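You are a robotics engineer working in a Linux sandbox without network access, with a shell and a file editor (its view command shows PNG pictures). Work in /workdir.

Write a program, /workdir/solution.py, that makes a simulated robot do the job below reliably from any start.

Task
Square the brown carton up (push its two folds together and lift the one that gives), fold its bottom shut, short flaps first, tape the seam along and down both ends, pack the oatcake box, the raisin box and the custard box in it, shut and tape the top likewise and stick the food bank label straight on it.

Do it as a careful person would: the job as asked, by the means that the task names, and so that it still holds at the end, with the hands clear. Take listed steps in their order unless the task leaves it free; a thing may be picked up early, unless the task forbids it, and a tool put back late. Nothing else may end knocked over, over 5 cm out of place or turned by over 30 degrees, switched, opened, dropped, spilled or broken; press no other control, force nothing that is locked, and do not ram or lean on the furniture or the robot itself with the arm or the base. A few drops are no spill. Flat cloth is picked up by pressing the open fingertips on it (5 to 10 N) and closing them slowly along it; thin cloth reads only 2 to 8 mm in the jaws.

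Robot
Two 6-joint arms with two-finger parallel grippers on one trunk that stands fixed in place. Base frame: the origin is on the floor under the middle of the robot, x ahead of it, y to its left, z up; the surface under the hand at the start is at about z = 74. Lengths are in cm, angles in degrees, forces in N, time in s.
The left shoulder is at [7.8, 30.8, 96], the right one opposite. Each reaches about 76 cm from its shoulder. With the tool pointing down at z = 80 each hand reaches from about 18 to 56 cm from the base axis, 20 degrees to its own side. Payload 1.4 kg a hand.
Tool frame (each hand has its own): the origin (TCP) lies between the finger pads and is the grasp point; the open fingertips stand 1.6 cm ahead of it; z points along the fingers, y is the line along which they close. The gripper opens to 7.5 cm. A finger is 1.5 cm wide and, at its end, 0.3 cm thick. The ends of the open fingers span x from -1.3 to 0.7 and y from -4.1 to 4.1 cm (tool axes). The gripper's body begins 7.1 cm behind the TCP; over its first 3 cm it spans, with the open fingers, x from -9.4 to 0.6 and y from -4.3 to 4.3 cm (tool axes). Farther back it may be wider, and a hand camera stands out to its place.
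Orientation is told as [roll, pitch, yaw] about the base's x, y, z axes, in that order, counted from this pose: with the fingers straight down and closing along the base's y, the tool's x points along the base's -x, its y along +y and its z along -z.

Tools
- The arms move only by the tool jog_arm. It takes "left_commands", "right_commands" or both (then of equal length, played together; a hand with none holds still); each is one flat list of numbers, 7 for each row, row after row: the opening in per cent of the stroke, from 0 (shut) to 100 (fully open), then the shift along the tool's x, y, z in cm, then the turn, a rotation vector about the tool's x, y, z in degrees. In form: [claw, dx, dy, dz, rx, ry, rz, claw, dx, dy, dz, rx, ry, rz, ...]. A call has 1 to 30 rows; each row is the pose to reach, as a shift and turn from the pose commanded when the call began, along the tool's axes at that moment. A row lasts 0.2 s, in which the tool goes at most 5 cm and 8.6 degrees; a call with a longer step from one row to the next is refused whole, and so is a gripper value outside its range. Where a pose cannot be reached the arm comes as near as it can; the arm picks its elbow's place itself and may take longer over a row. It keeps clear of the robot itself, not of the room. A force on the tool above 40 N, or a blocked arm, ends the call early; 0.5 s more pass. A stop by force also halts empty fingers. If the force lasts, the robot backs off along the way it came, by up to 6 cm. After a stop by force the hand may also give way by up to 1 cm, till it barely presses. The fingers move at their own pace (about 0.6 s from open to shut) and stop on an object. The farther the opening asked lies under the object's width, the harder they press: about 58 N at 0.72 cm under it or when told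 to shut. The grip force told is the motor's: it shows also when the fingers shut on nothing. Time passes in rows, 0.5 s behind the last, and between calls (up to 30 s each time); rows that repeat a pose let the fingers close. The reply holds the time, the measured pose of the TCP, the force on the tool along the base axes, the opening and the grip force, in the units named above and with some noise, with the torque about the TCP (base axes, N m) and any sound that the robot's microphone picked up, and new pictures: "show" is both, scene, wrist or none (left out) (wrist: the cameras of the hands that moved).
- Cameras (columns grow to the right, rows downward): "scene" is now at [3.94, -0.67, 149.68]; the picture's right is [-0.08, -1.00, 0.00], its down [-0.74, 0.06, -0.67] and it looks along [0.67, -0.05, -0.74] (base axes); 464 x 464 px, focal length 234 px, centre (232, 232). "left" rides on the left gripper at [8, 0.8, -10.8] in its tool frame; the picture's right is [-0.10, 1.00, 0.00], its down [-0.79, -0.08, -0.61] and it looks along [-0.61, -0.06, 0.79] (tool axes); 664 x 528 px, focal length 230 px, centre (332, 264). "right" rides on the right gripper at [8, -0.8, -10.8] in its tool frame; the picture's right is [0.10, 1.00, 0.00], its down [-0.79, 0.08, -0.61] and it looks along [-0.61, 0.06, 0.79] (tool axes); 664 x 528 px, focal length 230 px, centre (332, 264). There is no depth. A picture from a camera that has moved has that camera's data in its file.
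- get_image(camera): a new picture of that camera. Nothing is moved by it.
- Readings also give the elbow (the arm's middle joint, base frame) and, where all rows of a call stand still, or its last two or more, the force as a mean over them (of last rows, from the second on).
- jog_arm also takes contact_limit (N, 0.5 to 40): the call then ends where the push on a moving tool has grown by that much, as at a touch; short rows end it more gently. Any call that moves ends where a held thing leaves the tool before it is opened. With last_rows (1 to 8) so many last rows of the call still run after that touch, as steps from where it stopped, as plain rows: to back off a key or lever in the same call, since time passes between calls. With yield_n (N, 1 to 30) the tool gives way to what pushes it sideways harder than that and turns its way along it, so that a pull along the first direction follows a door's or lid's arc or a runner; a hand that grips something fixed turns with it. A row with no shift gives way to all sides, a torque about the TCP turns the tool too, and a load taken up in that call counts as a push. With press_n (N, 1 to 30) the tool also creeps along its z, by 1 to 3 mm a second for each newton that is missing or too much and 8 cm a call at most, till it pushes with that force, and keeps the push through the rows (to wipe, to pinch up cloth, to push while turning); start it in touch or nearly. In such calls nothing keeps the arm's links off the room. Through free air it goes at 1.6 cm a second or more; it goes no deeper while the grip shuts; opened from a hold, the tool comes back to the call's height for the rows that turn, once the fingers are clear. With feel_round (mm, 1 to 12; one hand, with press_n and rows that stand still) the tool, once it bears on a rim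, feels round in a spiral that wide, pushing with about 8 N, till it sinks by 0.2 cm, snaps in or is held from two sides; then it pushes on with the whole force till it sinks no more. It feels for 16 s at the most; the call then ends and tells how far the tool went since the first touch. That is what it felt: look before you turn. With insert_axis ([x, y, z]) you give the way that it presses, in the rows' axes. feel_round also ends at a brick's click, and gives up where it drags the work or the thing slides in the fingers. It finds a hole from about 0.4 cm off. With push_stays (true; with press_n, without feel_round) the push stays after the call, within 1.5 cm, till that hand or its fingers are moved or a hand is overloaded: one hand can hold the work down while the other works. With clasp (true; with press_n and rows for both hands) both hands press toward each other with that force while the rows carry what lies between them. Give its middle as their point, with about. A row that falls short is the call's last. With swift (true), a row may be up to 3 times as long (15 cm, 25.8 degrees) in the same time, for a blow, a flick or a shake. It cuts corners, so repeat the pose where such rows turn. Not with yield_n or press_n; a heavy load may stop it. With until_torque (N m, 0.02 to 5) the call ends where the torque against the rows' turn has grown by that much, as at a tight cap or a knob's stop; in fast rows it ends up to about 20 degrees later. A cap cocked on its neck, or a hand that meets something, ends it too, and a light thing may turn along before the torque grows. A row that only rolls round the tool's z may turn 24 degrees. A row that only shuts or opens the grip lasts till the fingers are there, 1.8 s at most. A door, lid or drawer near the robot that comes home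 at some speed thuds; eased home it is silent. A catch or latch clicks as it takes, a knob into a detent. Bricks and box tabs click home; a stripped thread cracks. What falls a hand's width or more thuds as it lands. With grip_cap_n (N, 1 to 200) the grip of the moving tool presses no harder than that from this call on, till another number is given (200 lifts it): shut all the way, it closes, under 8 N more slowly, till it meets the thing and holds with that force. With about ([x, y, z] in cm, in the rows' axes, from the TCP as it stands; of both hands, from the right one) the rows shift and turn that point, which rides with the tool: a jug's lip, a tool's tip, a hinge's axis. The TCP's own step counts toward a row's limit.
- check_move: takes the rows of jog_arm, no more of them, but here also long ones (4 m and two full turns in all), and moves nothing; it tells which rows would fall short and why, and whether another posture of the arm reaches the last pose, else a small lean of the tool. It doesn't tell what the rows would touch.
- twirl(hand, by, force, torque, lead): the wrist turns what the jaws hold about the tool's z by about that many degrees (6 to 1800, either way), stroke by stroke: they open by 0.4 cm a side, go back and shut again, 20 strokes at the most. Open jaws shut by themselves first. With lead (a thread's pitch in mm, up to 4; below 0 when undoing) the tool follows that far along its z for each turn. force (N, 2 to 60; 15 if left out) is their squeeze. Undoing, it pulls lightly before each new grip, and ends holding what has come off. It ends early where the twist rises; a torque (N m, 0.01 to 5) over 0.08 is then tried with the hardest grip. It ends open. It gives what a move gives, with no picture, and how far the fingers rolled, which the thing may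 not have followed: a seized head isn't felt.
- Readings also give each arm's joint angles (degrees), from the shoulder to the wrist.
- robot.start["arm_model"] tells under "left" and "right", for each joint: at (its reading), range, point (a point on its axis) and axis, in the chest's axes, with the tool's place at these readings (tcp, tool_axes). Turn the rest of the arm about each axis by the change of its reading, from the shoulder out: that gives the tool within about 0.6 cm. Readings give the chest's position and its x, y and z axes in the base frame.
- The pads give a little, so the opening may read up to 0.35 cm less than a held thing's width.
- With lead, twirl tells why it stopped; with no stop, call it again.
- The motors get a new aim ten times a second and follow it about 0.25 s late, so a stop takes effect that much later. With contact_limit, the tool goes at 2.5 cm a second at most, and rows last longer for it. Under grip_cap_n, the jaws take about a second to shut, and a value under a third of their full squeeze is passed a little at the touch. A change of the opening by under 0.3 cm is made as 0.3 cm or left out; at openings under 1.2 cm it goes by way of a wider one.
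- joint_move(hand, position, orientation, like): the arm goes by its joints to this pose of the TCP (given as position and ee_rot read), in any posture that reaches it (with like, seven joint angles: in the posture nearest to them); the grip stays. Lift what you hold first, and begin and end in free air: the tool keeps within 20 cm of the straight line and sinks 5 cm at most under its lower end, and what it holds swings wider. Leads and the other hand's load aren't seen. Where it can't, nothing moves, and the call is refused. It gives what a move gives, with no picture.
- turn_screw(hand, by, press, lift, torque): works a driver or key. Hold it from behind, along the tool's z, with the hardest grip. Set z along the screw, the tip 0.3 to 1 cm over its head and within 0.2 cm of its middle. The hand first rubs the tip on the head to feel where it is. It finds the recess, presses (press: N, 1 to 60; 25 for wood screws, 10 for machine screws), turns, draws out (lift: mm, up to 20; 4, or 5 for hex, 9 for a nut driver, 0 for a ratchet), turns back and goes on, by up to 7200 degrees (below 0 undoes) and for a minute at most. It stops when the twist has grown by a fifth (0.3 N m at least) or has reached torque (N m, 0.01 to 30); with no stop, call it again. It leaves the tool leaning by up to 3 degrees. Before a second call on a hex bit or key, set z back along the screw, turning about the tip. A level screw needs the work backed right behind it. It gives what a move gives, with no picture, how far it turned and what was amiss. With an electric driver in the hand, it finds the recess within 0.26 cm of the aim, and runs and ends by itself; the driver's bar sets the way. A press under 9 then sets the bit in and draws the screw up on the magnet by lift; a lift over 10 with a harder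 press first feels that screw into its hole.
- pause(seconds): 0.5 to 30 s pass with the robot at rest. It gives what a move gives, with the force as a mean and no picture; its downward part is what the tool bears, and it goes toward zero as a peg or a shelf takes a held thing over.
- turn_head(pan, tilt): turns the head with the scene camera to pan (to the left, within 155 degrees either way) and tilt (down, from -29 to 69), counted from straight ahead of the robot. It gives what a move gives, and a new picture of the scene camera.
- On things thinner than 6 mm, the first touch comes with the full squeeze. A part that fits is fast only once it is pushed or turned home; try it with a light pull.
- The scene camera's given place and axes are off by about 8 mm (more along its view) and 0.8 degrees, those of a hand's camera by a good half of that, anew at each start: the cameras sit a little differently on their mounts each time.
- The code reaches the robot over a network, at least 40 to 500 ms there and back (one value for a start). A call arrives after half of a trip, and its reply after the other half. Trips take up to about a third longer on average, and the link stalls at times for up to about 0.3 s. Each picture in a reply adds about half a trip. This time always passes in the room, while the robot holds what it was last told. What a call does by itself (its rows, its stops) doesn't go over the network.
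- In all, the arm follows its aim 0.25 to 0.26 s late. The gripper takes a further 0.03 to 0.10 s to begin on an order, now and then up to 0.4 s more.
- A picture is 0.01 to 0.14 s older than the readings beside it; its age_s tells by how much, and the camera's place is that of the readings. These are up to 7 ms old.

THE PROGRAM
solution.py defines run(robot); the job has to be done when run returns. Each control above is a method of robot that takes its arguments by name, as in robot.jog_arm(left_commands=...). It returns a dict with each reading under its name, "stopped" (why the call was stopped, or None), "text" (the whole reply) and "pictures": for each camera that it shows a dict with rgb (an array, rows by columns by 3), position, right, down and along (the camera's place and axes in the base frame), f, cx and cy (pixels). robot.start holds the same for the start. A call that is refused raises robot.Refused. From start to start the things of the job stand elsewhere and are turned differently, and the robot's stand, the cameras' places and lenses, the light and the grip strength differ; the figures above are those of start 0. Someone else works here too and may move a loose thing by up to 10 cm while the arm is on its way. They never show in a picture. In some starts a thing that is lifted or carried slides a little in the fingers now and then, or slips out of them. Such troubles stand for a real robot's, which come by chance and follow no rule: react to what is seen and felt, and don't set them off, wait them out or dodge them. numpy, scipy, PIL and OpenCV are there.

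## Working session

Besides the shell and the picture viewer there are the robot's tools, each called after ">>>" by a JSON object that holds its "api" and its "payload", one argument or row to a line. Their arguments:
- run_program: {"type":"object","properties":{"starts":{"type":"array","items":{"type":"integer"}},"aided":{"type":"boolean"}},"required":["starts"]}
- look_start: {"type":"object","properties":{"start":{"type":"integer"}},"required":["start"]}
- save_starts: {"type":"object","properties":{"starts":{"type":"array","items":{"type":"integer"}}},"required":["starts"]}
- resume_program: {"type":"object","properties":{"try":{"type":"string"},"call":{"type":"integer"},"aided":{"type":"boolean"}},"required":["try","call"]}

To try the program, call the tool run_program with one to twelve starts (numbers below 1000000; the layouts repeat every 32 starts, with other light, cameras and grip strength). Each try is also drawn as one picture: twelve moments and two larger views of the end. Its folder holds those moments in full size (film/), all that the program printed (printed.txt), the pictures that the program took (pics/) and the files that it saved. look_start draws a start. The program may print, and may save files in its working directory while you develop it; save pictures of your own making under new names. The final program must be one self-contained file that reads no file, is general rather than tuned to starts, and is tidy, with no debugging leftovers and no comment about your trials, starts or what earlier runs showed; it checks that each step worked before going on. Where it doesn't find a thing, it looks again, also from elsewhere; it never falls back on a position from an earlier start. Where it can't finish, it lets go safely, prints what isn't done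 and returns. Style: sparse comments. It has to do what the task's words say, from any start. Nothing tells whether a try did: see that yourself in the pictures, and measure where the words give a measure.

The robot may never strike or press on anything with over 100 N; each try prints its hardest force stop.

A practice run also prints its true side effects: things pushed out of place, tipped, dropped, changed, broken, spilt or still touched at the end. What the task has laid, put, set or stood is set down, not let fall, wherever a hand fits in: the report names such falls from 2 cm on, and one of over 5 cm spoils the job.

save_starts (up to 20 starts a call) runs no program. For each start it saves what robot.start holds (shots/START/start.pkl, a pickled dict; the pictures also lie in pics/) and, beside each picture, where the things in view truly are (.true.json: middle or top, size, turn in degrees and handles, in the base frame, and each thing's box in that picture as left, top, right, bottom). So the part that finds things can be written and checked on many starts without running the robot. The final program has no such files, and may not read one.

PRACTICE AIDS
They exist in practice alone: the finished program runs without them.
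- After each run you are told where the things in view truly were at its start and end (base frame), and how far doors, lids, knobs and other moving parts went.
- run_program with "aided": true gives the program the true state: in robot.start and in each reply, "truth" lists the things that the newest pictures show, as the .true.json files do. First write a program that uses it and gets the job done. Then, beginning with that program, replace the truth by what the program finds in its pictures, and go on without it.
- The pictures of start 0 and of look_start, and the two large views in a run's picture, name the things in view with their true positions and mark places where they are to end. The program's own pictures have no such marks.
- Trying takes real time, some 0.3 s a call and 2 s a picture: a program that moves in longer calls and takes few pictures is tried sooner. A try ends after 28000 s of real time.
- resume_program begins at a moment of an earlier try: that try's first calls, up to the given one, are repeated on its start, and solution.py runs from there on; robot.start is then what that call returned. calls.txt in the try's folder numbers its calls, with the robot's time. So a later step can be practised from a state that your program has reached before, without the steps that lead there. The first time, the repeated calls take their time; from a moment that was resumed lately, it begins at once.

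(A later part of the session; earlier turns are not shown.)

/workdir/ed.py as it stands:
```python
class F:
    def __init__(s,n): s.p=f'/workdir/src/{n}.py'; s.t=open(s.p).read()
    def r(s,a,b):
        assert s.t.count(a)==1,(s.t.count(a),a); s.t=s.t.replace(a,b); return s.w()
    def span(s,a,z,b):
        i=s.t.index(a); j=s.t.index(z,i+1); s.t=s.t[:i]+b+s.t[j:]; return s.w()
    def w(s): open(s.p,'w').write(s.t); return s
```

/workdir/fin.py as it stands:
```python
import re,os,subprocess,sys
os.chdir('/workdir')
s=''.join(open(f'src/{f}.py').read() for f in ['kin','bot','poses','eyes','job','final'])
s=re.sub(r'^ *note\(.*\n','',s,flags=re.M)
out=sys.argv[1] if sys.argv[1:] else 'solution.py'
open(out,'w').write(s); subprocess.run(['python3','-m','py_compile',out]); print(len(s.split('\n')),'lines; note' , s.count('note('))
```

>>> {"api": "run_program", "payload": {
  "starts": [6147,4118,5142,22],
  "aided": true
}}

```text
start 6147: the program ran to its end; ended at 139 s after 77 calls; force stops 0; side effects: none; picture: runs/198_start6147/film.png
truly, at the start (base frame, cm): brown carton middle [47.0, -7.5, 74.2], turned -90.0 degrees; oatcake box middle [34.4, 17.0, 76.0], turned 64.0 degrees; brown carton inside top [42.5, -7.5, 81.8], turned -90.0 degrees; raisin box middle [47.7, 17.2, 75.8], turned 85.0 degrees; custard box middle [58.7, 15.9, 76.1], turned -134.0 degrees; food bank label middle [69.0, 5.0, 81.5], turned -90.0 degrees; brown carton front bottom flap middle [38.1, -7.5, 74.2], turned to 0.0 degrees (shut 90.0, open 0.0); brown carton left bottom flap middle [38.5, -4.0, 74.8], turned to 0.0 degrees (shut 90.0, open 0.0); brown carton back bottom flap middle [38.1, -22.5, 75.1], turned to 0.0 degrees (shut 90.0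, open 0.0); brown carton left wall middle [47.0, -4.0, 74.8], turned to 2.0 degrees (shut 90.0, open 0.0); brown carton back wall middle [47.0, -22.5, 75.1], turned to 178.0 degrees (shut 90.0, open 0.0); brown carton left top flap middle [55.5, -4.0, 74.8], turned to 0.0 degrees (shut 90.0, open 0.0); brown carton front top flap middle [55.9, -7.5, 74.2], turned to 0.0 degrees (shut 90.0, open 0.0); brown carton back top flap middle [55.9, -22.5, 75.1], turned to 0.0 degrees (shut 90.0, open 0.0)
truly, at the end (base frame, cm): brown carton middle [47.6, -7.3, 74.2], turned -89.0 degrees; custard box middle [31.7, 32.3, 76.1], turned -87.0 degrees; food bank label middle [69.0, 5.0, 81.5], turned -90.0 degrees; brown carton right bottom flap middle [39.2, -18.2, 81.9], turned to 1.4 degrees (shut 90.0, open 0.0)
truly, parts that move: brown carton front bottom flap turns from 90 (shut) to 0 (open) degrees: 0 at the start, -3.3 to 0 on the way, -0.2 at the end; brown carton left bottom flap turns from 90 (shut) to 0 (open) degrees: 0 at the start, 0 to 0.1 on the way, 0.1 at the end; brown carton back bottom flap turns from 90 (shut) to 0 (open) degrees: 0 at the start, 0 to 0 on the way, -0 at the end; brown carton left wall turns from 90 (shut) to 0 (open) degrees: 2 at the start, 2 to 135 on the way, 91.4 at the end; brown carton back wall turns from 90 (shut) to 0 (open) degrees: 178 at the start, 45 to 178 on the way, 88.6 at the end; brown carton left top flap turns from 90 (shut) to 0 (open) degrees: 0 at the start, 0 to 0.6 on the way, 0.6 at the end; brown carton front top flap turns from 90 (shut) to 0 (open) degrees: 0 at the start, 0 to 1.4 on the way, 1.3 at the end; brown carton back top flap turns from 90 (shut) to 0 (open) degrees: 0 at the start, 0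 to 0 on the way, 0 at the end
[pin t91] 0.61 -0.04 Le[-0.4 0.6 -0.5] Re[0.1 0.1 1.1] lw=2
[pin t98] 0.56 0.17 Le[-0.4 0.3 -0.3] Re[0.1 0.1 1.1] lw=2
END square 135.4

start 4118: the program ran to its end; ended at 270 s after 149 calls; force stops 0; side effects: none; picture: runs/198_start4118/film.png
truly, at the start (base frame, cm): brown carton middle [47.8, -13.4, 74.2], turned -80.0 degrees; oatcake box middle [30.9, 8.1, 76.0], turned -90.0 degrees; brown carton inside top [43.4, -14.2, 81.8], turned -80.0 degrees; raisin box middle [39.5, 11.1, 75.8], turned -74.0 degrees; custard box middle [50.5, 16.2, 76.1], turned 100.0 degrees; food bank label middle [60.3, 7.9, 81.5], turned -98.0 degrees; brown carton left bottom flap middle [38.9, -11.4, 74.8], turned to 0.0 degrees (shut 90.0, open 0.0); brown carton front bottom flap middle [39.1, -14.9, 74.2], turned to 0.0 degrees (shut 90.0, open 0.0); brown carton left wall middle [47.2, -9.9, 74.8], turned to 2.0 degrees (shut 90.0, open 0.0); brown carton back bottom flap middle [41.7, -29.7, 75.1], turned to 0.0 degrees (shut 90.0, open 0.0); brown carton left top flap middle [55.6, -8.5, 74.8], turned to 0.0 degrees (shut 90.0, open 0.0); brown carton back wall middle [50.4, -28.2, 75.1], turned to 178.0 degrees (shut 90.0, open 0.0); brown carton front top flap middle [56.6, -11.9, 74.2], turned to 0.0 degrees (shut 90.0, open 0.0); brown carton back top flap middle [59.2, -26.6, 75.1], turned to 0.0 degrees (shut 90.0, open 0.0); label feeder middle [62.9, 7.6, 77.7], turned -98.0 degrees
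truly, at the end (base frame, cm): brown carton middle [43.2, -6.1, 74.2], turned -79.0 degrees; oatcake box middle [32.4, 31.6, 76.0], turned -1.0 degrees; brown carton right bottom flap middle [37.0, -18.4, 81.9], turned to 1.4 degrees (shut 90.0, open 0.0); red tape gun middle [48.8, -49.7, 76.9], turned 3.0 degrees
truly, parts that move: brown carton left bottom flap turns from 90 (shut) to 0 (open) degrees: 0 at the start, 0 to 0.5 on the way, 0.3 at the end; brown carton front bottom flap turns from 90 (shut) to 0 (open) degrees: 0 at the start, -2.6 to 0 on the way, -0 at the end; brown carton left wall turns from 90 (shut) to 0 (open) degrees: 2 at the start, 2 to 135 on the way, 91.3 at the end; brown carton back bottom flap turns from 90 (shut) to 0 (open) degrees: 0 at the start, -0.3 to 0 on the way, -0.3 at the end; brown carton left top flap turns from 90 (shut) to 0 (open) degrees: 0 at the start, 0 to 0 on the way, 0 at the end; brown carton back wall turns from 90 (shut) to 0 (open) degrees: 178 at the start, 45 to 178 on the way, 88.7 at the end; brown carton front top flap turns from 90 (shut) to 0 (open) degrees: 0 at the start, 0 to 1.3 on the way, 1.3 at the end; brown carton back top flap turns from 90 (shut) to 0 (open) degrees: 0 at the start, 0 to 0 on the way, 0 at the end
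  ! t41 stopped in row 1 (left hand): the held thing left the tool; the commanded pose is now the measured one
clear_table: an arm was stopped on its way
[pin t160] 0.60 0.17 Le[-0.1 0.5 -0.3] Re[0.1 -0.  1.4] lw=2
[pin t166] 0.58 0.12 Le[-0.3 0.4 -0.4] Re[0.1 -0.  1.4] lw=2
[pin t172] 0.94 0.83 Le[-0.  0.1 0.3] Re[0.1 -0.  1.4] lw=2
[pin t178] 0.56 0.11 Le[-0.3 0.4 -0.4] Re[0.1 -0.  1.4] lw=2
[pin t184] 0.55 0.09 Le[-0.4 0.4 -0.4] Re[0.1 -0.  1.4] lw=2
square_up: found no hold on the lower layer
[pin t228] 0.43 0.15 Le[-1.1 0.1 -0.3] Re[0.1 0. 1.4] lw=2
END square 266.4

start 5142: the program ran to its end; ended at 284 s after 133 calls; force stops 0; side effects: none; picture: runs/198_start5142/film.png
truly, at the start (base frame, cm): brown carton middle [47.8, -13.4, 74.2], turned -80.0 degrees; oatcake box middle [30.9, 8.1, 76.0], turned -90.0 degrees; brown carton inside top [43.4, -14.2, 81.8], turned -80.0 degrees; raisin box middle [39.5, 11.1, 75.8], turned -74.0 degrees; custard box middle [50.5, 16.2, 76.1], turned 100.0 degrees; food bank label middle [60.3, 7.9, 81.5], turned -98.0 degrees; brown carton left bottom flap middle [38.9, -11.4, 74.8], turned to 0.0 degrees (shut 90.0, open 0.0); brown carton front bottom flap middle [39.1, -14.9, 74.2], turned to 0.0 degrees (shut 90.0, open 0.0); brown carton left wall middle [47.2, -9.9, 74.8], turned to 2.0 degrees (shut 90.0, open 0.0); brown carton back bottom flap middle [41.7, -29.7, 75.1], turned to 0.0 degrees (shut 90.0, open 0.0); brown carton back wall middle [50.4, -28.2, 75.1], turned to 178.0 degrees (shut 90.0, open 0.0); brown carton left top flap middle [55.6, -8.5, 74.8], turned to 0.0 degrees (shut 90.0, open 0.0); brown carton front top flap middle [56.6, -11.9, 74.2], turned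 to 0.0 degrees (shut 90.0, open 0.0); brown carton back top flap middle [59.2, -26.6, 75.1], turned to 0.0 degrees (shut 90.0, open 0.0); label feeder middle [62.9, 7.6, 77.7], turned -98.0 degrees; red tape gun middle [48.8, -49.7, 76.9], turned 3.0 degrees
truly, at the end (base frame, cm): brown carton middle [43.4, -6.2, 74.2], turned -79.0 degrees; oatcake box middle [32.1, 31.3, 76.0], turned -1.0 degrees; brown carton right bottom flap middle [37.1, -18.5, 81.9], turned to 1.4 degrees (shut 90.0, open 0.0); red tape gun middle [48.8, -49.7, 76.9], turned 3.0 degrees
truly, parts that move: brown carton left bottom flap turns from 90 (shut) to 0 (open) degrees: 0 at the start, 0 to 0.5 on the way, 0.2 at the end; brown carton front bottom flap turns from 90 (shut) to 0 (open) degrees: 0 at the start, -3.2 to 0 on the way, -0 at the end; brown carton left wall turns from 90 (shut) to 0 (open) degrees: 2 at the start, 2 to 135 on the way, 91.5 at the end; brown carton back bottom flap turns from 90 (shut) to 0 (open) degrees: 0 at the start, -0.3 to 0 on the way, -0.3 at the end; brown carton back wall turns from 90 (shut) to 0 (open) degrees: 178 at the start, 45 to 178 on the way, 88.5 at the end; brown carton left top flap turns from 90 (shut) to 0 (open) degrees: 0 at the start, 0 to 0 on the way, 0 at the end; brown carton front top flap turns from 90 (shut) to 0 (open) degrees: 0 at the start, 0 to 1.4 on the way, 1.3 at the end; brown carton back top flap turns from 90 (shut) to 0 (open) degrees: 0 at the start, 0 to 0 on the way, 0 at the end
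[pin t160] 0.57 0.03 Le[-0.4 0.4 -0.4] Re[0. -0.  1.4] lw=2
[pin t166] 0.60 0.01 Le[-0.5 0.5 -0.4] Re[0. -0.  1.4] lw=2
[pin t174] 0.92 0.73 Le[-0.2 0.1 0.3] Re[0. -0.  1.4] lw=2
[pin t180] 0.63 -0.01 Le[-0.4 0.5 -0.5] Re[0. -0.  1.4] lw=2
[pin t187] 0.89 0.71 Le[-0.3 0.  0.2] Re[0. -0.  1.4] lw=2
square_up: found no hold on the lower layer
[pin t236] 0.47 0.11 Le[-1.1 0.1 -0.4] Re[0.1 -0.  1.4] lw=2
END square 279.4

start 22: the program ran to its end; ended at 283 s after 135 calls; force stops 0; side effects: none; picture: runs/198_start22/film.png
truly, at the start (base frame, cm): brown carton middle [47.8, -13.4, 74.2], turned -80.0 degrees; oatcake box middle [30.9, 8.1, 76.0], turned -90.0 degrees; brown carton inside top [43.4, -14.2, 81.8], turned -80.0 degrees; raisin box middle [39.5, 11.1, 75.8], turned -74.0 degrees; custard box middle [50.5, 16.2, 76.1], turned 100.0 degrees; food bank label middle [60.3, 7.9, 81.5], turned -98.0 degrees; brown carton front bottom flap middle [39.1, -14.9, 74.2], turned to 0.0 degrees (shut 90.0, open 0.0); brown carton left bottom flap middle [38.9, -11.4, 74.8], turned to 0.0 degrees (shut 90.0, open 0.0); brown carton back bottom flap middle [41.7, -29.7, 75.1], turned to 0.0 degrees (shut 90.0, open 0.0); brown carton left wall middle [47.2, -9.9, 74.8], turned to 2.0 degrees (shut 90.0, open 0.0); brown carton back wall middle [50.4, -28.2, 75.1], turned to 178.0 degrees (shut 90.0, open 0.0); brown carton left top flap middle [55.6, -8.5, 74.8], turned to 0.0 degrees (shut 90.0, open 0.0); brown carton front top flap middle [56.6, -11.9, 74.2], turned to 0.0 degrees (shut 90.0, open 0.0); brown carton back top flap middle [59.2, -26.6, 75.1], turned to 0.0 degrees (shut 90.0, open 0.0); label feeder middle [62.9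, 7.6, 77.7], turned -98.0 degrees; red tape gun middle [48.8, -49.7, 76.9], turned 3.0 degrees
truly, at the end (base frame, cm): brown carton middle [43.3, -5.9, 74.2], turned -79.0 degrees; oatcake box middle [32.1, 31.3, 76.0], turned -2.0 degrees; brown carton right bottom flap middle [37.1, -18.2, 81.9], turned to 1.4 degrees (shut 90.0, open 0.0); red tape gun middle [48.8, -49.7, 76.9], turned 3.0 degrees
truly, parts that move: brown carton front bottom flap turns from 90 (shut) to 0 (open) degrees: 0 at the start, -2.9 to 0 on the way, -0 at the end; brown carton left bottom flap turns from 90 (shut) to 0 (open) degrees: 0 at the start, -0.1 to 0.5 on the way, 0.3 at the end; brown carton back bottom flap turns from 90 (shut) to 0 (open) degrees: 0 at the start, -0.6 to 0 on the way, -0.6 at the end; brown carton left wall turns from 90 (shut) to 0 (open) degrees: 2 at the start, 2 to 135 on the way, 91.4 at the end; brown carton back wall turns from 90 (shut) to 0 (open) degrees: 178 at the start, 45 to 178 on the way, 88.6 at the end; brown carton left top flap turns from 90 (shut) to 0 (open) degrees: 0 at the start, 0 to 0 on the way, 0 at the end; brown carton front top flap turns from 90 (shut) to 0 (open) degrees: 0 at the start, 0 to 1.3 on the way, 1.3 at the end; brown carton back top flap turns from 90 (shut) to 0 (open) degrees: 0 at the start, 0 to 0 on the way, 0 at the end
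[pin t159] 0.47 0.17 Le[-0.2 0.4 -0.3] Re[0. -0.1 1.4] lw=2
[pin t166] 0.48 0.10 Le[-0.3 0.4 -0.4] Re[0. -0.1 1.4] lw=2
[pin t173] 0.66 0.03 Le[-0.4 0.5 -0.4] Re[0. -0.1 1.4] lw=2
[pin t180] 0.89 0.72 Le[-0.3 0.1 0.2] Re[0. -0.1 1.4] lw=2
[pin t187] 0.56 0.03 Le[-0.4 0.5 -0.4] Re[-0. -0.1 1.4] lw=2
square_up: found no hold on the lower layer
[pin t235] 0.48 0.12 Le[-1.1 0.1 -0.3] Re[0. 0. 1.4] lw=2
END square 277.9
```

```bash
cd /workdir && for f in runs/18[6-8]*/full.txt runs/19[01]*/full.txt; do echo $f $(grep -E "^\[pin |square_up" $f | sed -E 's/\[pin t[0-9]+\] ([-0-9.]+) ([-0-9.]+) Le\[([-0-9.]+).*/(\1 \2 \3)/' | tr '\n' ' '); done | cut -c1-400; grep -h "^\[pin " runs/193*/full.txt | awk '{printf "%s ", $4}'
```

```text
runs/186_start4118/full.txt (0.56 0.12 -0.3) (0.78 -0.01 -0.4) (0.59 -0.01 -0.4) (0.86 0.69 -0.2) (0.62 0.01 -0.3) square_up: found no hold on the lower layer (0.66 0.15 -0.4) (0.53 0.13 -0.4) square_up: the fold did not come up
runs/187_start4118/full.txt
runs/188_start4118/full.txt
runs/190_start4118/full.txt (0.22 0.05 -1.2) (1.06 0.88 -1.1) (0.71 0.07 -1.1) (0.52 0.06 -1.2) (1.04 0.87 -1.) square_up: found no hold on the lower layer (0.55 0.07 -0.4) (0.91 0.76 -0.1) (0.55 0.03 -0.5) (0.89 0.73 -0.4) (0.50 0.12 -0.6)
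runs/191_start4118/full.txt (0.34 0.17 -1.1)
0.27 0.30 0.29 0.28 0.31 0.10 0.08 0.09 0.85 0.07 0.17 0.23 0.28 0.23 0.26 
```

```bash
cd /workdir && python3 - <<'E'
from ed import F
F('job').r("*args, tries=8)","*args, tries=10)")
E
python3 fin.py && cp solution.py sol199.py && cp -r src src_bak199 && diff sol196.py sol199.py | cut -c1-150; grep -n -i -E "truth|open\(|pickle|note\(" solution.py
```

```text
2213 lines; note 0
1018,1019c1018,1021
<         by, fit = match(self.view, self.mask['dark'], model, [(0, 0)], (1, 1), self.seen * (self.mask['card'] < 0.5), 1)
<         return Block(label.foot + R[:, :2] @ by * 0.8, label.yaw, LABEL) if fit > 0.5 else None
---
>         seen, light = self.seen * (self.mask['card'] < 0.5), self.mask['light']
>         about = self.area(Block(label.foot, label.yaw, (22, 22, 9)).corners()) * seen
>         by, fit = match(self.view, ramp(light / np.percentile(light[about > 0], 65), 0.95, 0.4), model, [(0, 0)], (1, 1), seen, 1)
>         return Block(label.foot + R[:, :2] @ by * 0.8, label.yaw, LABEL) if fit > 0.48 else None
1286c1288
<     def attempt(self, step, *args, tries=8):
---
>     def attempt(self, step, *args, tries=10):
1509a1512
>         too_high = np.inf
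1523c1526
<                 x, up = x + 0.8, up + (0.7 - height) * (thickness < 0.12)
---
>                 x, up = x + 0.8, min(up + (0.7 - height) * (thickness < 0.12), (up + too_high) / 2)
1525c1528
<                 up -= max(height - 0.85, 0.2)
---
>                 up, too_high = up - max(height - 0.85, 0.2), up
1562a1566
>             self.missed = [miss for miss in self.missed if miss != 'fold']
2132c2136
<         label = self.unmoved('label', label, self.peer(hand).label_again(label, self.arm[hand].R), 2.5)
---
>         label = self.unmoved('label', label, self.peer(hand).label_again(label, self.arm[hand].R), 3)
```

>>> {"api": "run_program", "payload": {
  "starts": [6145,6148,6151,6154,6161,6162,6163,6166,6167,6169,6170,6175]
}}

```text
start 6145: the program ran to its end; ended at 1342 s after 715 calls; force stops 0; side effects: none; picture: runs/199_start6145/film.png
truly, at the start (base frame, cm): brown carton middle [52.0, -22.5, 74.2], turned -90.0 degrees; oatcake box middle [39.8, 3.3, 76.0], turned 114.0 degrees; brown carton inside top [47.5, -22.5, 81.8], turned -90.0 degrees; raisin box middle [51.0, 0.0, 75.8], turned -94.0 degrees; custard box middle [62.3, -0.7, 76.1], turned -52.0 degrees; food bank label middle [74.0, -10.0, 81.5], turned -90.0 degrees; brown carton left bottom flap middle [43.5, -19.0, 74.8], turned to 0.0 degrees (shut 90.0, open 0.0); brown carton front bottom flap middle [43.1, -22.5, 74.2], turned to 0.0 degrees (shut 90.0, open 0.0); brown carton back bottom flap middle [43.1, -37.5, 75.1], turned to 0.0 degrees (shut 90.0, open 0.0); brown carton left wall middle [52.0, -19.0, 74.8], turned to 2.0 degrees (shut 90.0, open 0.0); brown carton back wall middle [52.0, -37.5, 75.1], turned to 178.0 degrees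 (shut 90.0, open 0.0); brown carton left top flap middle [60.5, -19.0, 74.8], turned to 0.0 degrees (shut 90.0, open 0.0); brown carton front top flap middle [60.9, -22.5, 74.2], turned to 0.0 degrees (shut 90.0, open 0.0); brown carton back top flap middle [60.9, -37.5, 75.1], turned to 0.0 degrees (shut 90.0, open 0.0)
truly, at the end (base frame, cm): brown carton middle [49.7, -0.6, 79.2], turned -90.0 degrees; food bank label middle [45.0, -1.0, 84.5], turned 2.0 degrees
truly, parts that move: brown carton left bottom flap turns from 90 (shut) to 0 (open) degrees: 0 at the start, 0 to 161.7 on the way, 89.7 at the end; brown carton front bottom flap turns from 90 (shut) to 0 (open) degrees: 0 at the start, -2.2 to 90.7 on the way, 90 at the end; brown carton back bottom flap turns from 90 (shut) to 0 (open) degrees: 0 at the start, -3.7 to 90.7 on the way, 90 at the end; brown carton left wall turns from 90 (shut) to 0 (open) degrees: 2 at the start, 2 to 135 on the way, 89.4 at the end; brown carton back wall turns from 90 (shut) to 0 (open) degrees: 178 at the start, 45 to 178 on the way, 90.6 at the end; brown carton left top flap turns from 90 (shut) to 0 (open) degrees: 0 at the start, 0 to 96.9 on the way, 90 at the end; brown carton front top flap turns from 90 (shut) to 0 (open) degrees: 0 at the start, -0.9 to 90.3 on the way, 90.3 at the end; brown carton back top flap turns from 90 (shut) to 0 (open) degrees: 0 at the start, -2.6 to 90.3 on the way, 90.1 at the end
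The carton is packed, taped and labelled.

start 6148: the program ran to its end; ended at 1543 s after 727 calls; force stops 0; side effects: none; picture: runs/199_start6148/film.png
truly, at the start (base frame, cm): brown carton middle [41.4, -18.0, 74.2], turned -84.0 degrees; oatcake box middle [39.7, 10.4, 76.0], turned -120.0 degrees; brown carton inside top [36.9, -18.4, 81.8], turned -84.0 degrees; raisin box middle [51.1, 4.8, 75.8], turned 99.0 degrees; custard box middle [63.1, 7.4, 76.1], turned -34.0 degrees; food bank label middle [70.2, -11.2, 81.5], turned -64.0 degrees; brown carton front bottom flap middle [32.5, -18.9, 74.2], turned to 0.0 degrees (shut 90.0, open 0.0); brown carton left bottom flap middle [32.6, -15.3, 74.8], turned to 0.0 degrees (shut 90.0, open 0.0); brown carton back bottom flap middle [34.0, -33.8, 75.1], turned to 0.0 degrees (shut 90.0, open 0.0); brown carton left wall middle [41.0, -14.5, 74.8], turned to 2.0 degrees (shut 90.0, open 0.0); brown carton back wall middle [42.8, -32.9, 75.1], turned to 178.0 degrees (shut 90.0, open 0.0); brown carton left top flap middle [49.5, -13.7, 74.8], turned to 0.0 degrees (shut 90.0, open 0.0); brown carton front top flap middle [50.2, -17.1, 74.2], turned to 0.0 degrees (shut 90.0, open 0.0); brown carton back top flap middle [51.6, -32.1, 75.1], turned to 0.0 degrees (shut 90.0, open 0.0)
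truly, at the end (base frame, cm): brown carton middle [47.1, -0.8, 79.2], turned -92.0 degrees; food bank label middle [42.4, -0.7, 84.5], turned 0.0 degrees
truly, parts that move: brown carton front bottom flap turns from 90 (shut) to 0 (open) degrees: 0 at the start, -2.4 to 90.5 on the way, 90 at the end; brown carton left bottom flap turns from 90 (shut) to 0 (open) degrees: 0 at the start, 0 to 164.8 on the way, 89.7 at the end; brown carton back bottom flap turns from 90 (shut) to 0 (open) degrees: 0 at the start, -4.6 to 90.5 on the way, 90 at the end; brown carton left wall turns from 90 (shut) to 0 (open) degrees: 2 at the start, 2 to 135 on the way, 87.4 at the end; brown carton back wall turns from 90 (shut) to 0 (open) degrees: 178 at the start, 45 to 178 on the way, 92.6 at the end; brown carton left top flap turns from 90 (shut) to 0 (open) degrees: 0 at the start, 0 to 96.7 on the way, 90 at the end; brown carton front top flap turns from 90 (shut) to 0 (open) degrees: 0 at the start, -1.1 to 90.3 on the way, 90.3 at the end; brown carton back top flap turns from 90 (shut) to 0 (open) degrees: 0 at the start, -3.2 to 90.3 on the way, 90.1 at the end
square_up: found no hold on the lower layer
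The carton is packed, taped and labelled.

start 6151: the program ran to its end; ended at 1340 s after 745 calls; force stops 0; side effects: none; picture: runs/199_start6151/film.png
truly, at the start (base frame, cm): brown carton middle [43.9, -6.9, 74.2], turned -69.0 degrees; oatcake box middle [40.2, 14.3, 76.0], turned -96.0 degrees; brown carton inside top [39.8, -8.5, 81.8], turned -69.0 degrees; raisin box middle [49.7, 12.5, 75.8], turned -80.0 degrees; custard box middle [57.1, 25.8, 76.1], turned -90.0 degrees; food bank label middle [71.8, 12.7, 81.5], turned -94.0 degrees; brown carton left bottom flap middle [34.7, -6.6, 74.8], turned to 0.0 degrees (shut 90.0, open 0.0); brown carton front bottom flap middle [35.6, -10.0, 74.2], turned to 0.0 degrees (shut 90.0, open 0.0); brown carton left wall middle [42.7, -3.6, 74.8], turned to 2.0 degrees (shut 90.0, open 0.0); brown carton back bottom flap middle [40.9, -24.1, 75.1], turned to 0.0 degrees (shut 90.0, open 0.0); brown carton left top flap middle [50.6, -0.6, 74.8], turned to 0.0 degrees (shut 90.0, open 0.0); brown carton front top flap middle [52.2, -3.8, 74.2], turned to 0.0 degrees (shut 90.0, open 0.0); brown carton back wall middle [49.2, -20.9, 75.1], turned to 178.0 degrees (shut 90.0, open 0.0); brown carton back top flap middle [57.5, -17.8, 75.1], turned to 0.0 degrees (shut 90.0, open 0.0); label feeder middle [74.4, 12.5, 77.7], turned -94.0 degrees
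truly, at the end (base frame, cm): food bank label middle [43.3, -1.3, 84.5], turned -176.0 degrees
truly, parts that move: brown carton left bottom flap turns from 90 (shut) to 0 (open) degrees: 0 at the start, 0 to 158.8 on the way, 89.7 at the end; brown carton front bottom flap turns from 90 (shut) to 0 (open) degrees: 0 at the start, -1.7 to 90.5 on the way, 90 at the end; brown carton left wall turns from 90 (shut) to 0 (open) degrees: 2 at the start, 2 to 135 on the way, 87.4 at the end; brown carton back bottom flap turns from 90 (shut) to 0 (open) degrees: 0 at the start, -8.6 to 90.5 on the way, 90 at the end; brown carton left top flap turns from 90 (shut) to 0 (open) degrees: 0 at the start, 0 to 96.6 on the way, 90 at the end; brown carton front top flap turns from 90 (shut) to 0 (open) degrees: 0 at the start, -1.1 to 90.3 on the way, 90.3 at the end; brown carton back wall turns from 90 (shut) to 0 (open) degrees: 178 at the start, 45 to 178 on the way, 92.6 at the end; brown carton back top flap turns from 90 (shut) to 0 (open) degrees: 0 at the start, -8.1 to 90.3 on the way, 90.1 at the end
tape_end: an arm was stopped
The carton is packed, taped and labelled.

start 6154: the program ran to its end; ended at 1197 s after 700 calls; force stops 0; side effects: none; picture: runs/199_start6154/film.png
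truly, at the start (base frame, cm): brown carton middle [40.7, -6.7, 74.2], turned -90.0 degrees; oatcake box middle [32.1, 23.4, 76.0], turned 75.0 degrees; brown carton inside top [36.2, -6.7, 81.8], turned -90.0 degrees; raisin box middle [49.0, 11.6, 75.8], turned -51.0 degrees; custard box middle [62.6, 16.8, 76.1], turned 4.0 degrees; food bank label middle [64.0, 5.0, 81.5], turned -90.0 degrees; brown carton front bottom flap middle [31.8, -6.7, 74.2], turned to 0.0 degrees (shut 90.0, open 0.0); brown carton left bottom flap middle [32.2, -3.2, 74.8], turned to 0.0 degrees (shut 90.0, open 0.0); brown carton left wall middle [40.7, -3.2, 74.8], turned to 2.0 degrees (shut 90.0, open 0.0); brown carton back bottom flap middle [31.7, -21.7, 75.1], turned to 0.0 degrees (shut 90.0, open 0.0); brown carton back wall middle [40.6, -21.7, 75.1], turned to 178.0 degrees (shut 90.0, open 0.0); brown carton left top flap middle [49.2, -3.2, 74.8], turned to 0.0 degrees (shut 90.0, open 0.0); brown carton front top flap middle [49.5, -6.7, 74.2], turned to 0.0 degrees (shut 90.0, open 0.0); brown carton back top flap middle [49.5, -21.7, 75.1], turned to 0.0 degrees (shut 90.0, open 0.0); label feeder middle [66.6, 5.0, 77.7], turned -90.0 degrees; red tape gun middle [48.4, -44.6, 76.9], turned 10.0 degrees
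truly, at the end (base frame, cm): brown carton middle [46.9, -0.9, 79.2], turned -90.0 degrees; food bank label middle [41.8, -0.9, 84.7], turned -1.0 degrees; red tape gun middle [48.1, -45.1, 76.9], turned 11.0 degrees
truly, parts that move: brown carton front bottom flap turns from 90 (shut) to 0 (open) degrees: 0 at the start, -2.9 to 90.5 on the way, 90 at the end; brown carton left bottom flap turns from 90 (shut) to 0 (open) degrees: 0 at the start, 0 to 159.8 on the way, 89.7 at the end; brown carton left wall turns from 90 (shut) to 0 (open) degrees: 2 at the start, 2 to 135 on the way, 88.1 at the end; brown carton back bottom flap turns from 90 (shut) to 0 (open) degrees: 0 at the start, -2.5 to 90.5 on the way, 90 at the end; brown carton back wall turns from 90 (shut) to 0 (open) degrees: 178 at the start, 45 to 178 on the way, 91.9 at the end; brown carton left top flap turns from 90 (shut) to 0 (open) degrees: 0 at the start, -0.6 to 96.8 on the way, 89.7 at the end; brown carton front top flap turns from 90 (shut) to 0 (open) degrees: 0 at the start, -1 to 90.3 on the way, 90 at the end; brown carton back top flap turns from 90 (shut) to 0 (open) degrees: 0 at the start, -1.2 to 90.3 on the way, 88.8 at the end
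pack: the raisin box has moved
The carton is packed, taped and labelled.

start 6161: the program ran to its end; ended at 1677 s after 801 calls; force stops 0; side effects: none; picture: runs/199_start6161/film.png
truly, at the start (base frame, cm): brown carton middle [32.6, -13.0, 74.2], turned -89.0 degrees; oatcake box middle [25.5, 7.2, 76.0], turned -102.0 degrees; brown carton inside top [28.1, -13.1, 81.8], turned -89.0 degrees; raisin box middle [37.7, 6.2, 75.8], turned -94.0 degrees; custard box middle [53.7, 10.7, 76.1], turned 171.0 degrees; food bank label middle [54.4, -7.9, 81.5], turned -88.0 degrees; brown carton left wall middle [32.5, -9.5, 74.8], turned to 2.0 degrees (shut 90.0, open 0.0); brown carton front top flap middle [41.5, -12.8, 74.2], turned to 0.0 degrees (shut 90.0, open 0.0); brown carton left top flap middle [41.0, -9.3, 74.8], turned to 0.0 degrees (shut 90.0, open 0.0); brown carton back wall middle [32.8, -28.0, 75.1], turned to 178.0 degrees (shut 90.0, open 0.0); brown carton back top flap middle [41.7, -27.8, 75.1], turned to 0.0 degrees (shut 90.0, open 0.0); brown carton front bottom flap middle [23.7, -13.1, 74.2], turned to 0.0 degrees (shut 90.0, open 0.0); brown carton left bottom flap middle [24.0, -9.6, 74.8], turned to 0.0 degrees (shut 90.0, open 0.0); brown carton back bottom flap middle [24.0, -28.1, 75.1], turned to 0.0 degrees (shut 90.0, open 0.0); label feeder middle [57.0, -7.8, 77.7], turned -88.0 degrees; red tape gun middle [42.3, -56.1, 76.9], turned 12.0 degrees
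truly, at the end (base frame, cm): brown carton middle [45.7, -0.4, 79.2], turned -88.0 degrees; food bank label middle [41.2, -1.7, 84.5], turned 4.0 degrees; red tape gun middle [42.1, -56.9, 76.9], turned 21.0 degrees
truly, parts that move: brown carton left wall turns from 90 (shut) to 0 (open) degrees: 2 at the start, 2 to 135 on the way, 87.6 at the end; brown carton front top flap turns from 90 (shut) to 0 (open) degrees: 0 at the start, -3.3 to 90.3 on the way, 90.3 at the end; brown carton left top flap turns from 90 (shut) to 0 (open) degrees: 0 at the start, -4.1 to 96.9 on the way, 89.9 at the end; brown carton back wall turns from 90 (shut) to 0 (open) degrees: 178 at the start, 45 to 178 on the way, 92.4 at the end; brown carton back top flap turns from 90 (shut) to 0 (open) degrees: 0 at the start, -6.6 to 90.4 on the way, 90 at the end; brown carton front bottom flap turns from 90 (shut) to 0 (open) degrees: 0 at the start, -0.1 to 90.5 on the way, 90 at the end; brown carton left bottom flap turns from 90 (shut) to 0 (open) degrees: 0 at the start, 0 to 161.2 on the way, 89.7 at the end; brown carton back bottom flap turns from 90 (shut) to 0 (open) degrees: 0 at the start, -6.1 to 90.6 on the way, 90 at the end
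pack: the custard box does not go in
The carton is packed, taped and labelled.

start 6162: the program ran to its end; ended at 1362 s after 729 calls; force stops 0; side effects: none; picture: runs/199_start6162/film.png
truly, at the start (base frame, cm): brown carton middle [38.9, -15.7, 74.2], turned -97.0 degrees; oatcake box middle [27.0, 14.4, 76.0], turned 83.0 degrees; brown carton inside top [34.4, -15.2, 81.8], turned -97.0 degrees; raisin box middle [38.3, 5.5, 75.8], turned -98.0 degrees; custard box middle [47.0, 7.4, 76.1], turned -91.0 degrees; food bank label middle [59.6, 6.5, 81.5], turned -56.0 degrees; brown carton left wall middle [39.3, -12.2, 74.8], turned to 2.0 degrees (shut 90.0, open 0.0); brown carton left bottom flap middle [30.9, -11.2, 74.8], turned to 0.0 degrees (shut 90.0, open 0.0); brown carton front bottom flap middle [30.1, -14.6, 74.2], turned to 0.0 degrees (shut 90.0, open 0.0); brown carton left top flap middle [47.7, -13.2, 74.8], turned to 0.0 degrees (shut 90.0, open 0.0); brown carton front top flap middle [47.7, -16.7, 74.2], turned to 0.0 degrees (shut 90.0, open 0.0); brown carton back wall middle [37.1, -30.6, 75.1], turned to 178.0 degrees (shut 90.0, open 0.0); brown carton back bottom flap middle [28.3, -29.5, 75.1], turned to 0.0 degrees (shut 90.0, open 0.0); brown carton back top flap middle [45.9, -31.6, 75.1], turned to 0.0 degrees (shut 90.0, open 0.0); label feeder middle [61.7, 8.0, 77.7], turned -56.0 degrees; red tape gun middle [41.2, -53.9, 76.9], turned 25.0 degrees
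truly, at the end (base frame, cm): brown carton middle [46.6, -1.1, 79.2], turned -90.0 degrees; food bank label middle [41.7, -0.8, 84.6], turned 2.0 degrees; red tape gun middle [40.9, -54.6, 76.9], turned 14.0 degrees
truly, parts that move: brown carton left wall turns from 90 (shut) to 0 (open) degrees: 2 at the start, 2 to 135 on the way, 87.5 at the end; brown carton left bottom flap turns from 90 (shut) to 0 (open) degrees: 0 at the start, 0 to 158.5 on the way, 89.6 at the end; brown carton front bottom flap turns from 90 (shut) to 0 (open) degrees: 0 at the start, -2.1 to 90.4 on the way, 90 at the end; brown carton left top flap turns from 90 (shut) to 0 (open) degrees: 0 at the start, -2.1 to 97.3 on the way, 89.7 at the end; brown carton front top flap turns from 90 (shut) to 0 (open) degrees: 0 at the start, -1.2 to 90.3 on the way, 90 at the end; brown carton back wall turns from 90 (shut) to 0 (open) degrees: 178 at the start, 45 to 178 on the way, 92.5 at the end; brown carton back bottom flap turns from 90 (shut) to 0 (open) degrees: 0 at the start, -2.8 to 90.5 on the way, 90 at the end; brown carton back top flap turns from 90 (shut) to 0 (open) degrees: 0 at the start, -2.1 to 90.3 on the way, 89 at the end
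The carton is packed, taped and labelled.

start 6163: the program ran to its end; ended at 1300 s after 763 calls; force stops 0; side effects: none; picture: runs/199_start6163/film.png
truly, at the start (base frame, cm): brown carton middle [36.5, -8.1, 74.2], turned -59.0 degrees; oatcake box middle [30.3, 15.9, 76.0], turned -30.0 degrees; brown carton inside top [32.7, -10.4, 81.8], turned -59.0 degrees; raisin box middle [42.1, 22.5, 75.8], turned -84.0 degrees; custard box middle [54.0, 16.6, 76.1], turned -84.0 degrees; food bank label middle [67.9, 6.6, 81.5], turned -65.0 degrees; brown carton left bottom flap middle [27.4, -9.5, 74.8], turned to 0.0 degrees (shut 90.0, open 0.0); brown carton front bottom flap middle [28.9, -12.7, 74.2], turned to 0.0 degrees (shut 90.0, open 0.0); brown carton left wall middle [34.7, -5.1, 74.8], turned to 2.0 degrees (shut 90.0, open 0.0); brown carton back bottom flap middle [36.6, -25.5, 75.1], turned to 0.0 degrees (shut 90.0, open 0.0); brown carton left top flap middle [42.0, -0.7, 74.8], turned to 0.0 degrees (shut 90.0, open 0.0); brown carton back wall middle [44.2, -21.0, 75.1], turned to 178.0 degrees (shut 90.0, open 0.0); brown carton front top flap middle [44.1, -3.6, 74.2], turned to 0.0 degrees (shut 90.0, open 0.0); brown carton back top flap middle [51.8, -16.4, 75.1], turned to 0.0 degrees (shut 90.0, open 0.0); red tape gun middle [47.8, -44.8, 76.9], turned 30.0 degrees
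truly, at the end (base frame, cm): brown carton middle [46.8, -0.8, 79.2], turned -89.0 degrees; food bank label middle [42.1, -1.0, 84.5], turned 4.0 degrees; red tape gun middle [47.7, -45.2, 76.9], turned 30.0 degrees
truly, parts that move: brown carton left bottom flap turns from 90 (shut) to 0 (open) degrees: 0 at the start, 0 to 162.5 on the way, 89.7 at the end; brown carton front bottom flap turns from 90 (shut) to 0 (open) degrees: 0 at the start, -2.4 to 90.6 on the way, 90 at the end; brown carton left wall turns from 90 (shut) to 0 (open) degrees: 2 at the start, 2 to 135 on the way, 88.1 at the end; brown carton back bottom flap turns from 90 (shut) to 0 (open) degrees: 0 at the start, -5.6 to 90.5 on the way, 90 at the end; brown carton left top flap turns from 90 (shut) to 0 (open) degrees: 0 at the start, -0.2 to 96.8 on the way, 89.9 at the end; brown carton back wall turns from 90 (shut) to 0 (open) degrees: 178 at the start, 45 to 178 on the way, 91.9 at the end; brown carton front top flap turns from 90 (shut) to 0 (open) degrees: 0 at the start, -1.2 to 90.3 on the way, 90.1 at the end; brown carton back top flap turns from 90 (shut) to 0 (open) degrees: 0 at the start, -1.8 to 90.3 on the way, 90.2 at the end
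pack: an arm was stopped
tape_end: an arm was stopped
The carton is packed, taped and labelled.

start 6166: the program ran to its end; ended at 1482 s after 761 calls; force stops 0; side effects: none; picture: runs/199_start6166/film.png
truly, at the start (base frame, cm): brown carton middle [47.8, -13.4, 74.2], turned -80.0 degrees; oatcake box middle [30.9, 8.1, 76.0], turned -90.0 degrees; brown carton inside top [43.4, -14.2, 81.8], turned -80.0 degrees; raisin box middle [39.5, 11.1, 75.8], turned -74.0 degrees; custard box middle [50.5, 16.2, 76.1], turned 100.0 degrees; food bank label middle [60.3, 7.9, 81.5], turned -98.0 degrees; brown carton left bottom flap middle [38.9, -11.4, 74.8], turned to 0.0 degrees (shut 90.0, open 0.0); brown carton front bottom flap middle [39.1, -14.9, 74.2], turned to 0.0 degrees (shut 90.0, open 0.0); brown carton left wall middle [47.2, -9.9, 74.8], turned to 2.0 degrees (shut 90.0, open 0.0); brown carton back bottom flap middle [41.7, -29.7, 75.1], turned to 0.0 degrees (shut 90.0, open 0.0); brown carton back wall middle [50.4, -28.2, 75.1], turned to 178.0 degrees (shut 90.0, open 0.0); brown carton left top flap middle [55.6, -8.5, 74.8], turned to 0.0 degrees (shut 90.0, open 0.0); brown carton front top flap middle [56.6, -11.9, 74.2], turned to 0.0 degrees (shut 90.0, open 0.0); label feeder middle [62.9, 7.6, 77.7], turned -98.0 degrees; brown carton back top flap middle [59.2, -26.6, 75.1], turned to 0.0 degrees (shut 90.0, open 0.0)
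truly, at the end (base frame, cm): brown carton middle [46.7, -0.1, 79.2], turned -87.0 degrees; food bank label middle [41.6, -0.8, 84.5], turned -177.0 degrees; red tape gun middle [48.5, -49.3, 76.9], turned 3.0 degrees
truly, parts that move: brown carton left bottom flap turns from 90 (shut) to 0 (open) degrees: 0 at the start, 0 to 158.1 on the way, 89.7 at the end; brown carton front bottom flap turns from 90 (shut) to 0 (open) degrees: 0 at the start, -3.1 to 90.4 on the way, 90 at the end; brown carton left wall turns from 90 (shut) to 0 (open) degrees: 2 at the start, 2 to 135 on the way, 87.4 at the end; brown carton back bottom flap turns from 90 (shut) to 0 (open) degrees: 0 at the start, -7.4 to 90.5 on the way, 90 at the end; brown carton back wall turns from 90 (shut) to 0 (open) degrees: 178 at the start, 45 to 178 on the way, 92.6 at the end; brown carton left top flap turns from 90 (shut) to 0 (open) degrees: 0 at the start, -1.5 to 97 on the way, 89.9 at the end; brown carton front top flap turns from 90 (shut) to 0 (open) degrees: 0 at the start, -1.3 to 90.3 on the way, 90.1 at the end; brown carton back top flap turns from 90 (shut) to 0 (open) degrees: 0 at the start, -4.8 to 90.3 on the way, 90.2 at the end
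pack: an arm was stopped
The carton is packed, taped and labelled.

start 6167: the program ran to its end; ended at 1425 s after 826 calls; force stops 0; side effects: none; picture: runs/199_start6167/film.png
truly, at the start (base frame, cm): brown carton middle [42.5, -16.5, 74.2], turned -97.0 degrees; oatcake box middle [31.3, 14.0, 76.0], turned -79.0 degrees; brown carton inside top [38.1, -16.0, 81.8], turned -97.0 degrees; raisin box middle [41.6, 14.0, 75.8], turned 64.0 degrees; custard box middle [54.3, 5.9, 76.1], turned -113.0 degrees; food bank label middle [67.9, -2.7, 81.5], turned -98.0 degrees; brown carton back wall middle [40.8, -31.4, 75.1], turned to 178.0 degrees (shut 90.0, open 0.0); brown carton back bottom flap middle [31.9, -30.4, 75.1], turned to 0.0 degrees (shut 90.0, open 0.0); brown carton front bottom flap middle [33.7, -15.5, 74.2], turned to 0.0 degrees (shut 90.0, open 0.0); brown carton left wall middle [42.9, -13.1, 74.8], turned to 2.0 degrees (shut 90.0, open 0.0); brown carton left bottom flap middle [34.5, -12.1, 74.8], turned to 0.0 degrees (shut 90.0, open 0.0); brown carton back top flap middle [49.6, -32.5, 75.1], turned to 0.0 degrees (shut 90.0, open 0.0); brown carton front top flap middle [51.3, -17.6, 74.2], turned to 0.0 degrees (shut 90.0, open 0.0); brown carton left top flap middle [51.3, -14.0, 74.8], turned to 0.0 degrees (shut 90.0, open 0.0); red tape gun middle [53.6, -53.7, 76.9], turned 25.0 degrees; label feeder middle [70.5, -3.0, 77.7], turned -98.0 degrees
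truly, at the end (base frame, cm): brown carton middle [46.2, -0.8, 79.2], turned -92.0 degrees; food bank label middle [41.8, 0.4, 84.5], turned 180.0 degrees; red tape gun middle [52.0, -53.0, 76.9], turned 25.0 degrees
truly, parts that move: brown carton back wall turns from 90 (shut) to 0 (open) degrees: 178 at the start, 45 to 178 on the way, 92.6 at the end; brown carton back bottom flap turns from 90 (shut) to 0 (open) degrees: 0 at the start, -9.7 to 90.5 on the way, 90 at the end; brown carton front bottom flap turns from 90 (shut) to 0 (open) degrees: 0 at the start, -2.7 to 90.5 on the way, 90 at the end; brown carton left wall turns from 90 (shut) to 0 (open) degrees: 2 at the start, 2 to 135 on the way, 87.4 at the end; brown carton left bottom flap turns from 90 (shut) to 0 (open) degrees: 0 at the start, 0 to 160.9 on the way, 89.7 at the end; brown carton back top flap turns from 90 (shut) to 0 (open) degrees: 0 at the start, -6.9 to 90.3 on the way, 90.1 at the end; brown carton front top flap turns from 90 (shut) to 0 (open) degrees: 0 at the start, -2.5 to 90.4 on the way, 90.3 at the end; brown carton left top flap turns from 90 (shut) to 0 (open) degrees: 0 at the start, 0 to 96.7 on the way, 90 at the end
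tape_end: an arm was stopped
The carton is packed, taped and labelled.

start 6169: the program ran to its end; ended at 1374 s after 761 calls; force stops 0; side effects: none; picture: runs/199_start6169/film.png
truly, at the start (base frame, cm): brown carton middle [34.1, -6.2, 74.2], turned -88.0 degrees; oatcake box middle [24.9, 30.9, 76.0], turned -91.0 degrees; brown carton inside top [29.7, -6.4, 81.8], turned -88.0 degrees; raisin box middle [32.0, 16.7, 75.8], turned 126.0 degrees; custard box middle [48.7, 24.4, 76.1], turned -117.0 degrees; food bank label middle [57.3, 0.2, 81.5], turned -92.0 degrees; brown carton left wall middle [34.0, -2.7, 74.8], turned to 2.0 degrees (shut 90.0, open 0.0); brown carton front bottom flap middle [25.3, -6.5, 74.2], turned to 0.0 degrees (shut 90.0, open 0.0); brown carton left bottom flap middle [25.5, -3.0, 74.8], turned to 0.0 degrees (shut 90.0, open 0.0); brown carton back wall middle [34.6, -21.2, 75.1], turned to 178.0 degrees (shut 90.0, open 0.0); brown carton back bottom flap middle [25.7, -21.5, 75.1], turned to 0.0 degrees (shut 90.0, open 0.0); brown carton front top flap middle [43.0, -6.0, 74.2], turned to 0.0 degrees (shut 90.0, open 0.0); brown carton left top flap middle [42.5, -2.5, 74.8], turned to 0.0 degrees (shut 90.0, open 0.0); brown carton back top flap middle [43.5, -20.9, 75.1], turned to 0.0 degrees (shut 90.0, open 0.0); label feeder middle [59.9, 0.1, 77.7], turned -92.0 degrees; red tape gun middle [41.3, -41.1, 76.9], turned 25.0 degrees
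truly, at the end (base frame, cm): brown carton middle [47.2, -1.1, 79.2], turned -93.0 degrees; food bank label middle [42.9, -1.3, 84.5], turned 179.0 degrees; red tape gun middle [41.5, -42.9, 76.9], turned 24.0 degrees
truly, parts that move: brown carton left wall turns from 90 (shut) to 0 (open) degrees: 2 at the start, 2 to 135 on the way, 87.4 at the end; brown carton front bottom flap turns from 90 (shut) to 0 (open) degrees: 0 at the start, -2.3 to 90.5 on the way, 90 at the end; brown carton left bottom flap turns from 90 (shut) to 0 (open) degrees: 0 at the start, 0 to 163.7 on the way, 89.7 at the end; brown carton back wall turns from 90 (shut) to 0 (open) degrees: 178 at the start, 45 to 178 on the way, 92.6 at the end; brown carton back bottom flap turns from 90 (shut) to 0 (open) degrees: 0 at the start, -7.3 to 90.5 on the way, 90 at the end; brown carton front top flap turns from 90 (shut) to 0 (open) degrees: 0 at the start, -2.2 to 90.4 on the way, 90.2 at the end; brown carton left top flap turns from 90 (shut) to 0 (open) degrees: 0 at the start, 0 to 96.8 on the way, 89.9 at the end; brown carton back top flap turns from 90 (shut) to 0 (open) degrees: 0 at the start, -5.6 to 90.3 on the way, 90.2 at the end
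The carton is packed, taped and labelled.

start 6170: the program ran to its end; ended at 1426 s after 810 calls; force stops 0; side effects: none; picture: runs/199_start6170/film.png
truly, at the start (base frame, cm): brown carton middle [53.4, -18.8, 74.2], turned -93.0 degrees; oatcake box middle [40.5, 10.0, 76.0], turned -100.0 degrees; brown carton inside top [48.9, -18.6, 81.8], turned -93.0 degrees; raisin box middle [50.5, 3.6, 75.8], turned 97.0 degrees; custard box middle [62.3, 10.8, 76.1], turned 155.0 degrees; food bank label middle [71.4, -15.1, 81.5], turned -88.0 degrees; brown carton front bottom flap middle [44.5, -18.4, 74.2], turned to 0.0 degrees (shut 90.0, open 0.0); brown carton left bottom flap middle [45.1, -14.9, 74.8], turned to 0.0 degrees (shut 90.0, open 0.0); brown carton back bottom flap middle [43.7, -33.4, 75.1], turned to 0.0 degrees (shut 90.0, open 0.0); brown carton left wall middle [53.5, -15.3, 74.8], turned to 2.0 degrees (shut 90.0, open 0.0); brown carton back wall middle [52.6, -33.8, 75.1], turned to 178.0 degrees (shut 90.0, open 0.0); brown carton left top flap middle [62.0, -15.8, 74.8], turned to 0.0 degrees (shut 90.0, open 0.0); brown carton front top flap middle [62.2, -19.3, 74.2], turned to 0.0 degrees (shut 90.0, open 0.0); brown carton back top flap middle [61.5, -34.3, 75.1], turned to 0.0 degrees (shut 90.0, open 0.0); label feeder middle [74.0, -15.1, 77.7], turned -88.0 degrees
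truly, at the end (base frame, cm): brown carton middle [49.3, 0.0, 79.2], turned -86.0 degrees; food bank label middle [44.9, 0.7, 84.5], turned 4.0 degrees
truly, parts that move: brown carton front bottom flap turns from 90 (shut) to 0 (open) degrees: 0 at the start, -1.7 to 90.5 on the way, 90 at the end; brown carton left bottom flap turns from 90 (shut) to 0 (open) degrees: 0 at the start, 0 to 160.6 on the way, 89.7 at the end; brown carton back bottom flap turns from 90 (shut) to 0 (open) degrees: 0 at the start, -2.6 to 90.6 on the way, 90 at the end; brown carton left wall turns from 90 (shut) to 0 (open) degrees: 2 at the start, 2 to 135 on the way, 88 at the end; brown carton back wall turns from 90 (shut) to 0 (open) degrees: 178 at the start, 45 to 178 on the way, 92 at the end; brown carton left top flap turns from 90 (shut) to 0 (open) degrees: 0 at the start, 0 to 96.7 on the way, 90 at the end; brown carton front top flap turns from 90 (shut) to 0 (open) degrees: 0 at the start, -2.6 to 90.3 on the way, 90.3 at the end; brown carton back top flap turns from 90 (shut) to 0 (open) degrees: 0 at the start, -1.9 to 90.3 on the way, 90.1 at the end
tape_end: an arm was stopped
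The carton is packed, taped and labelled.

start 6175: the program ran to its end; ended at 1444 s after 821 calls; force stops 0; side effects: none; picture: runs/199_start6175/film.png
truly, at the start (base frame, cm): brown carton middle [48.5, -24.5, 74.2], turned -79.0 degrees; oatcake box middle [45.3, -1.9, 76.0], turned -84.0 degrees; brown carton inside top [44.1, -25.3, 81.8], turned -79.0 degrees; raisin box middle [58.4, 13.8, 75.8], turned 69.0 degrees; custard box middle [56.3, -2.8, 76.1], turned 168.0 degrees; food bank label middle [70.1, -15.0, 81.5], turned -87.0 degrees; brown carton left bottom flap middle [39.5, -22.6, 74.8], turned to 0.0 degrees (shut 90.0, open 0.0); brown carton front bottom flap middle [39.8, -26.1, 74.2], turned to 0.0 degrees (shut 90.0, open 0.0); brown carton left wall middle [47.9, -21.0, 74.8], turned to 2.0 degrees (shut 90.0, open 0.0); brown carton back bottom flap middle [42.6, -40.9, 75.1], turned to 0.0 degrees (shut 90.0, open 0.0); brown carton left top flap middle [56.2, -19.4, 74.8], turned to 0.0 degrees (shut 90.0, open 0.0); brown carton back wall middle [51.3, -39.2, 75.1], turned to 178.0 degrees (shut 90.0, open 0.0); brown carton front top flap middle [57.2, -22.8, 74.2], turned to 0.0 degrees (shut 90.0, open 0.0); brown carton back top flap middle [60.0, -37.5, 75.1], turned to 0.0 degrees (shut 90.0, open 0.0)
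truly, at the end (base frame, cm): brown carton middle [50.0, -1.0, 79.2], turned -90.0 degrees; food bank label middle [46.3, -3.0, 84.5], turned 4.0 degrees
truly, parts that move: brown carton left bottom flap turns from 90 (shut) to 0 (open) degrees: 0 at the start, 0 to 163.2 on the way, 89.7 at the end; brown carton front bottom flap turns from 90 (shut) to 0 (open) degrees: 0 at the start, -2.2 to 90.5 on the way, 90 at the end; brown carton left wall turns from 90 (shut) to 0 (open) degrees: 2 at the start, 2 to 135 on the way, 87.4 at the end; brown carton back bottom flap turns from 90 (shut) to 0 (open) degrees: 0 at the start, -8.9 to 90.5 on the way, 90 at the end; brown carton left top flap turns from 90 (shut) to 0 (open) degrees: 0 at the start, 0 to 96.6 on the way, 89.7 at the end; brown carton back wall turns from 90 (shut) to 0 (open) degrees: 178 at the start, 45 to 178 on the way, 92.6 at the end; brown carton front top flap turns from 90 (shut) to 0 (open) degrees: 0 at the start, -1.8 to 90.3 on the way, 89.9 at the end; brown carton back top flap turns from 90 (shut) to 0 (open) degrees: 0 at the start, -5.8 to 90.4 on the way, 90 at the end
The carton is packed, taped and labelled.
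```

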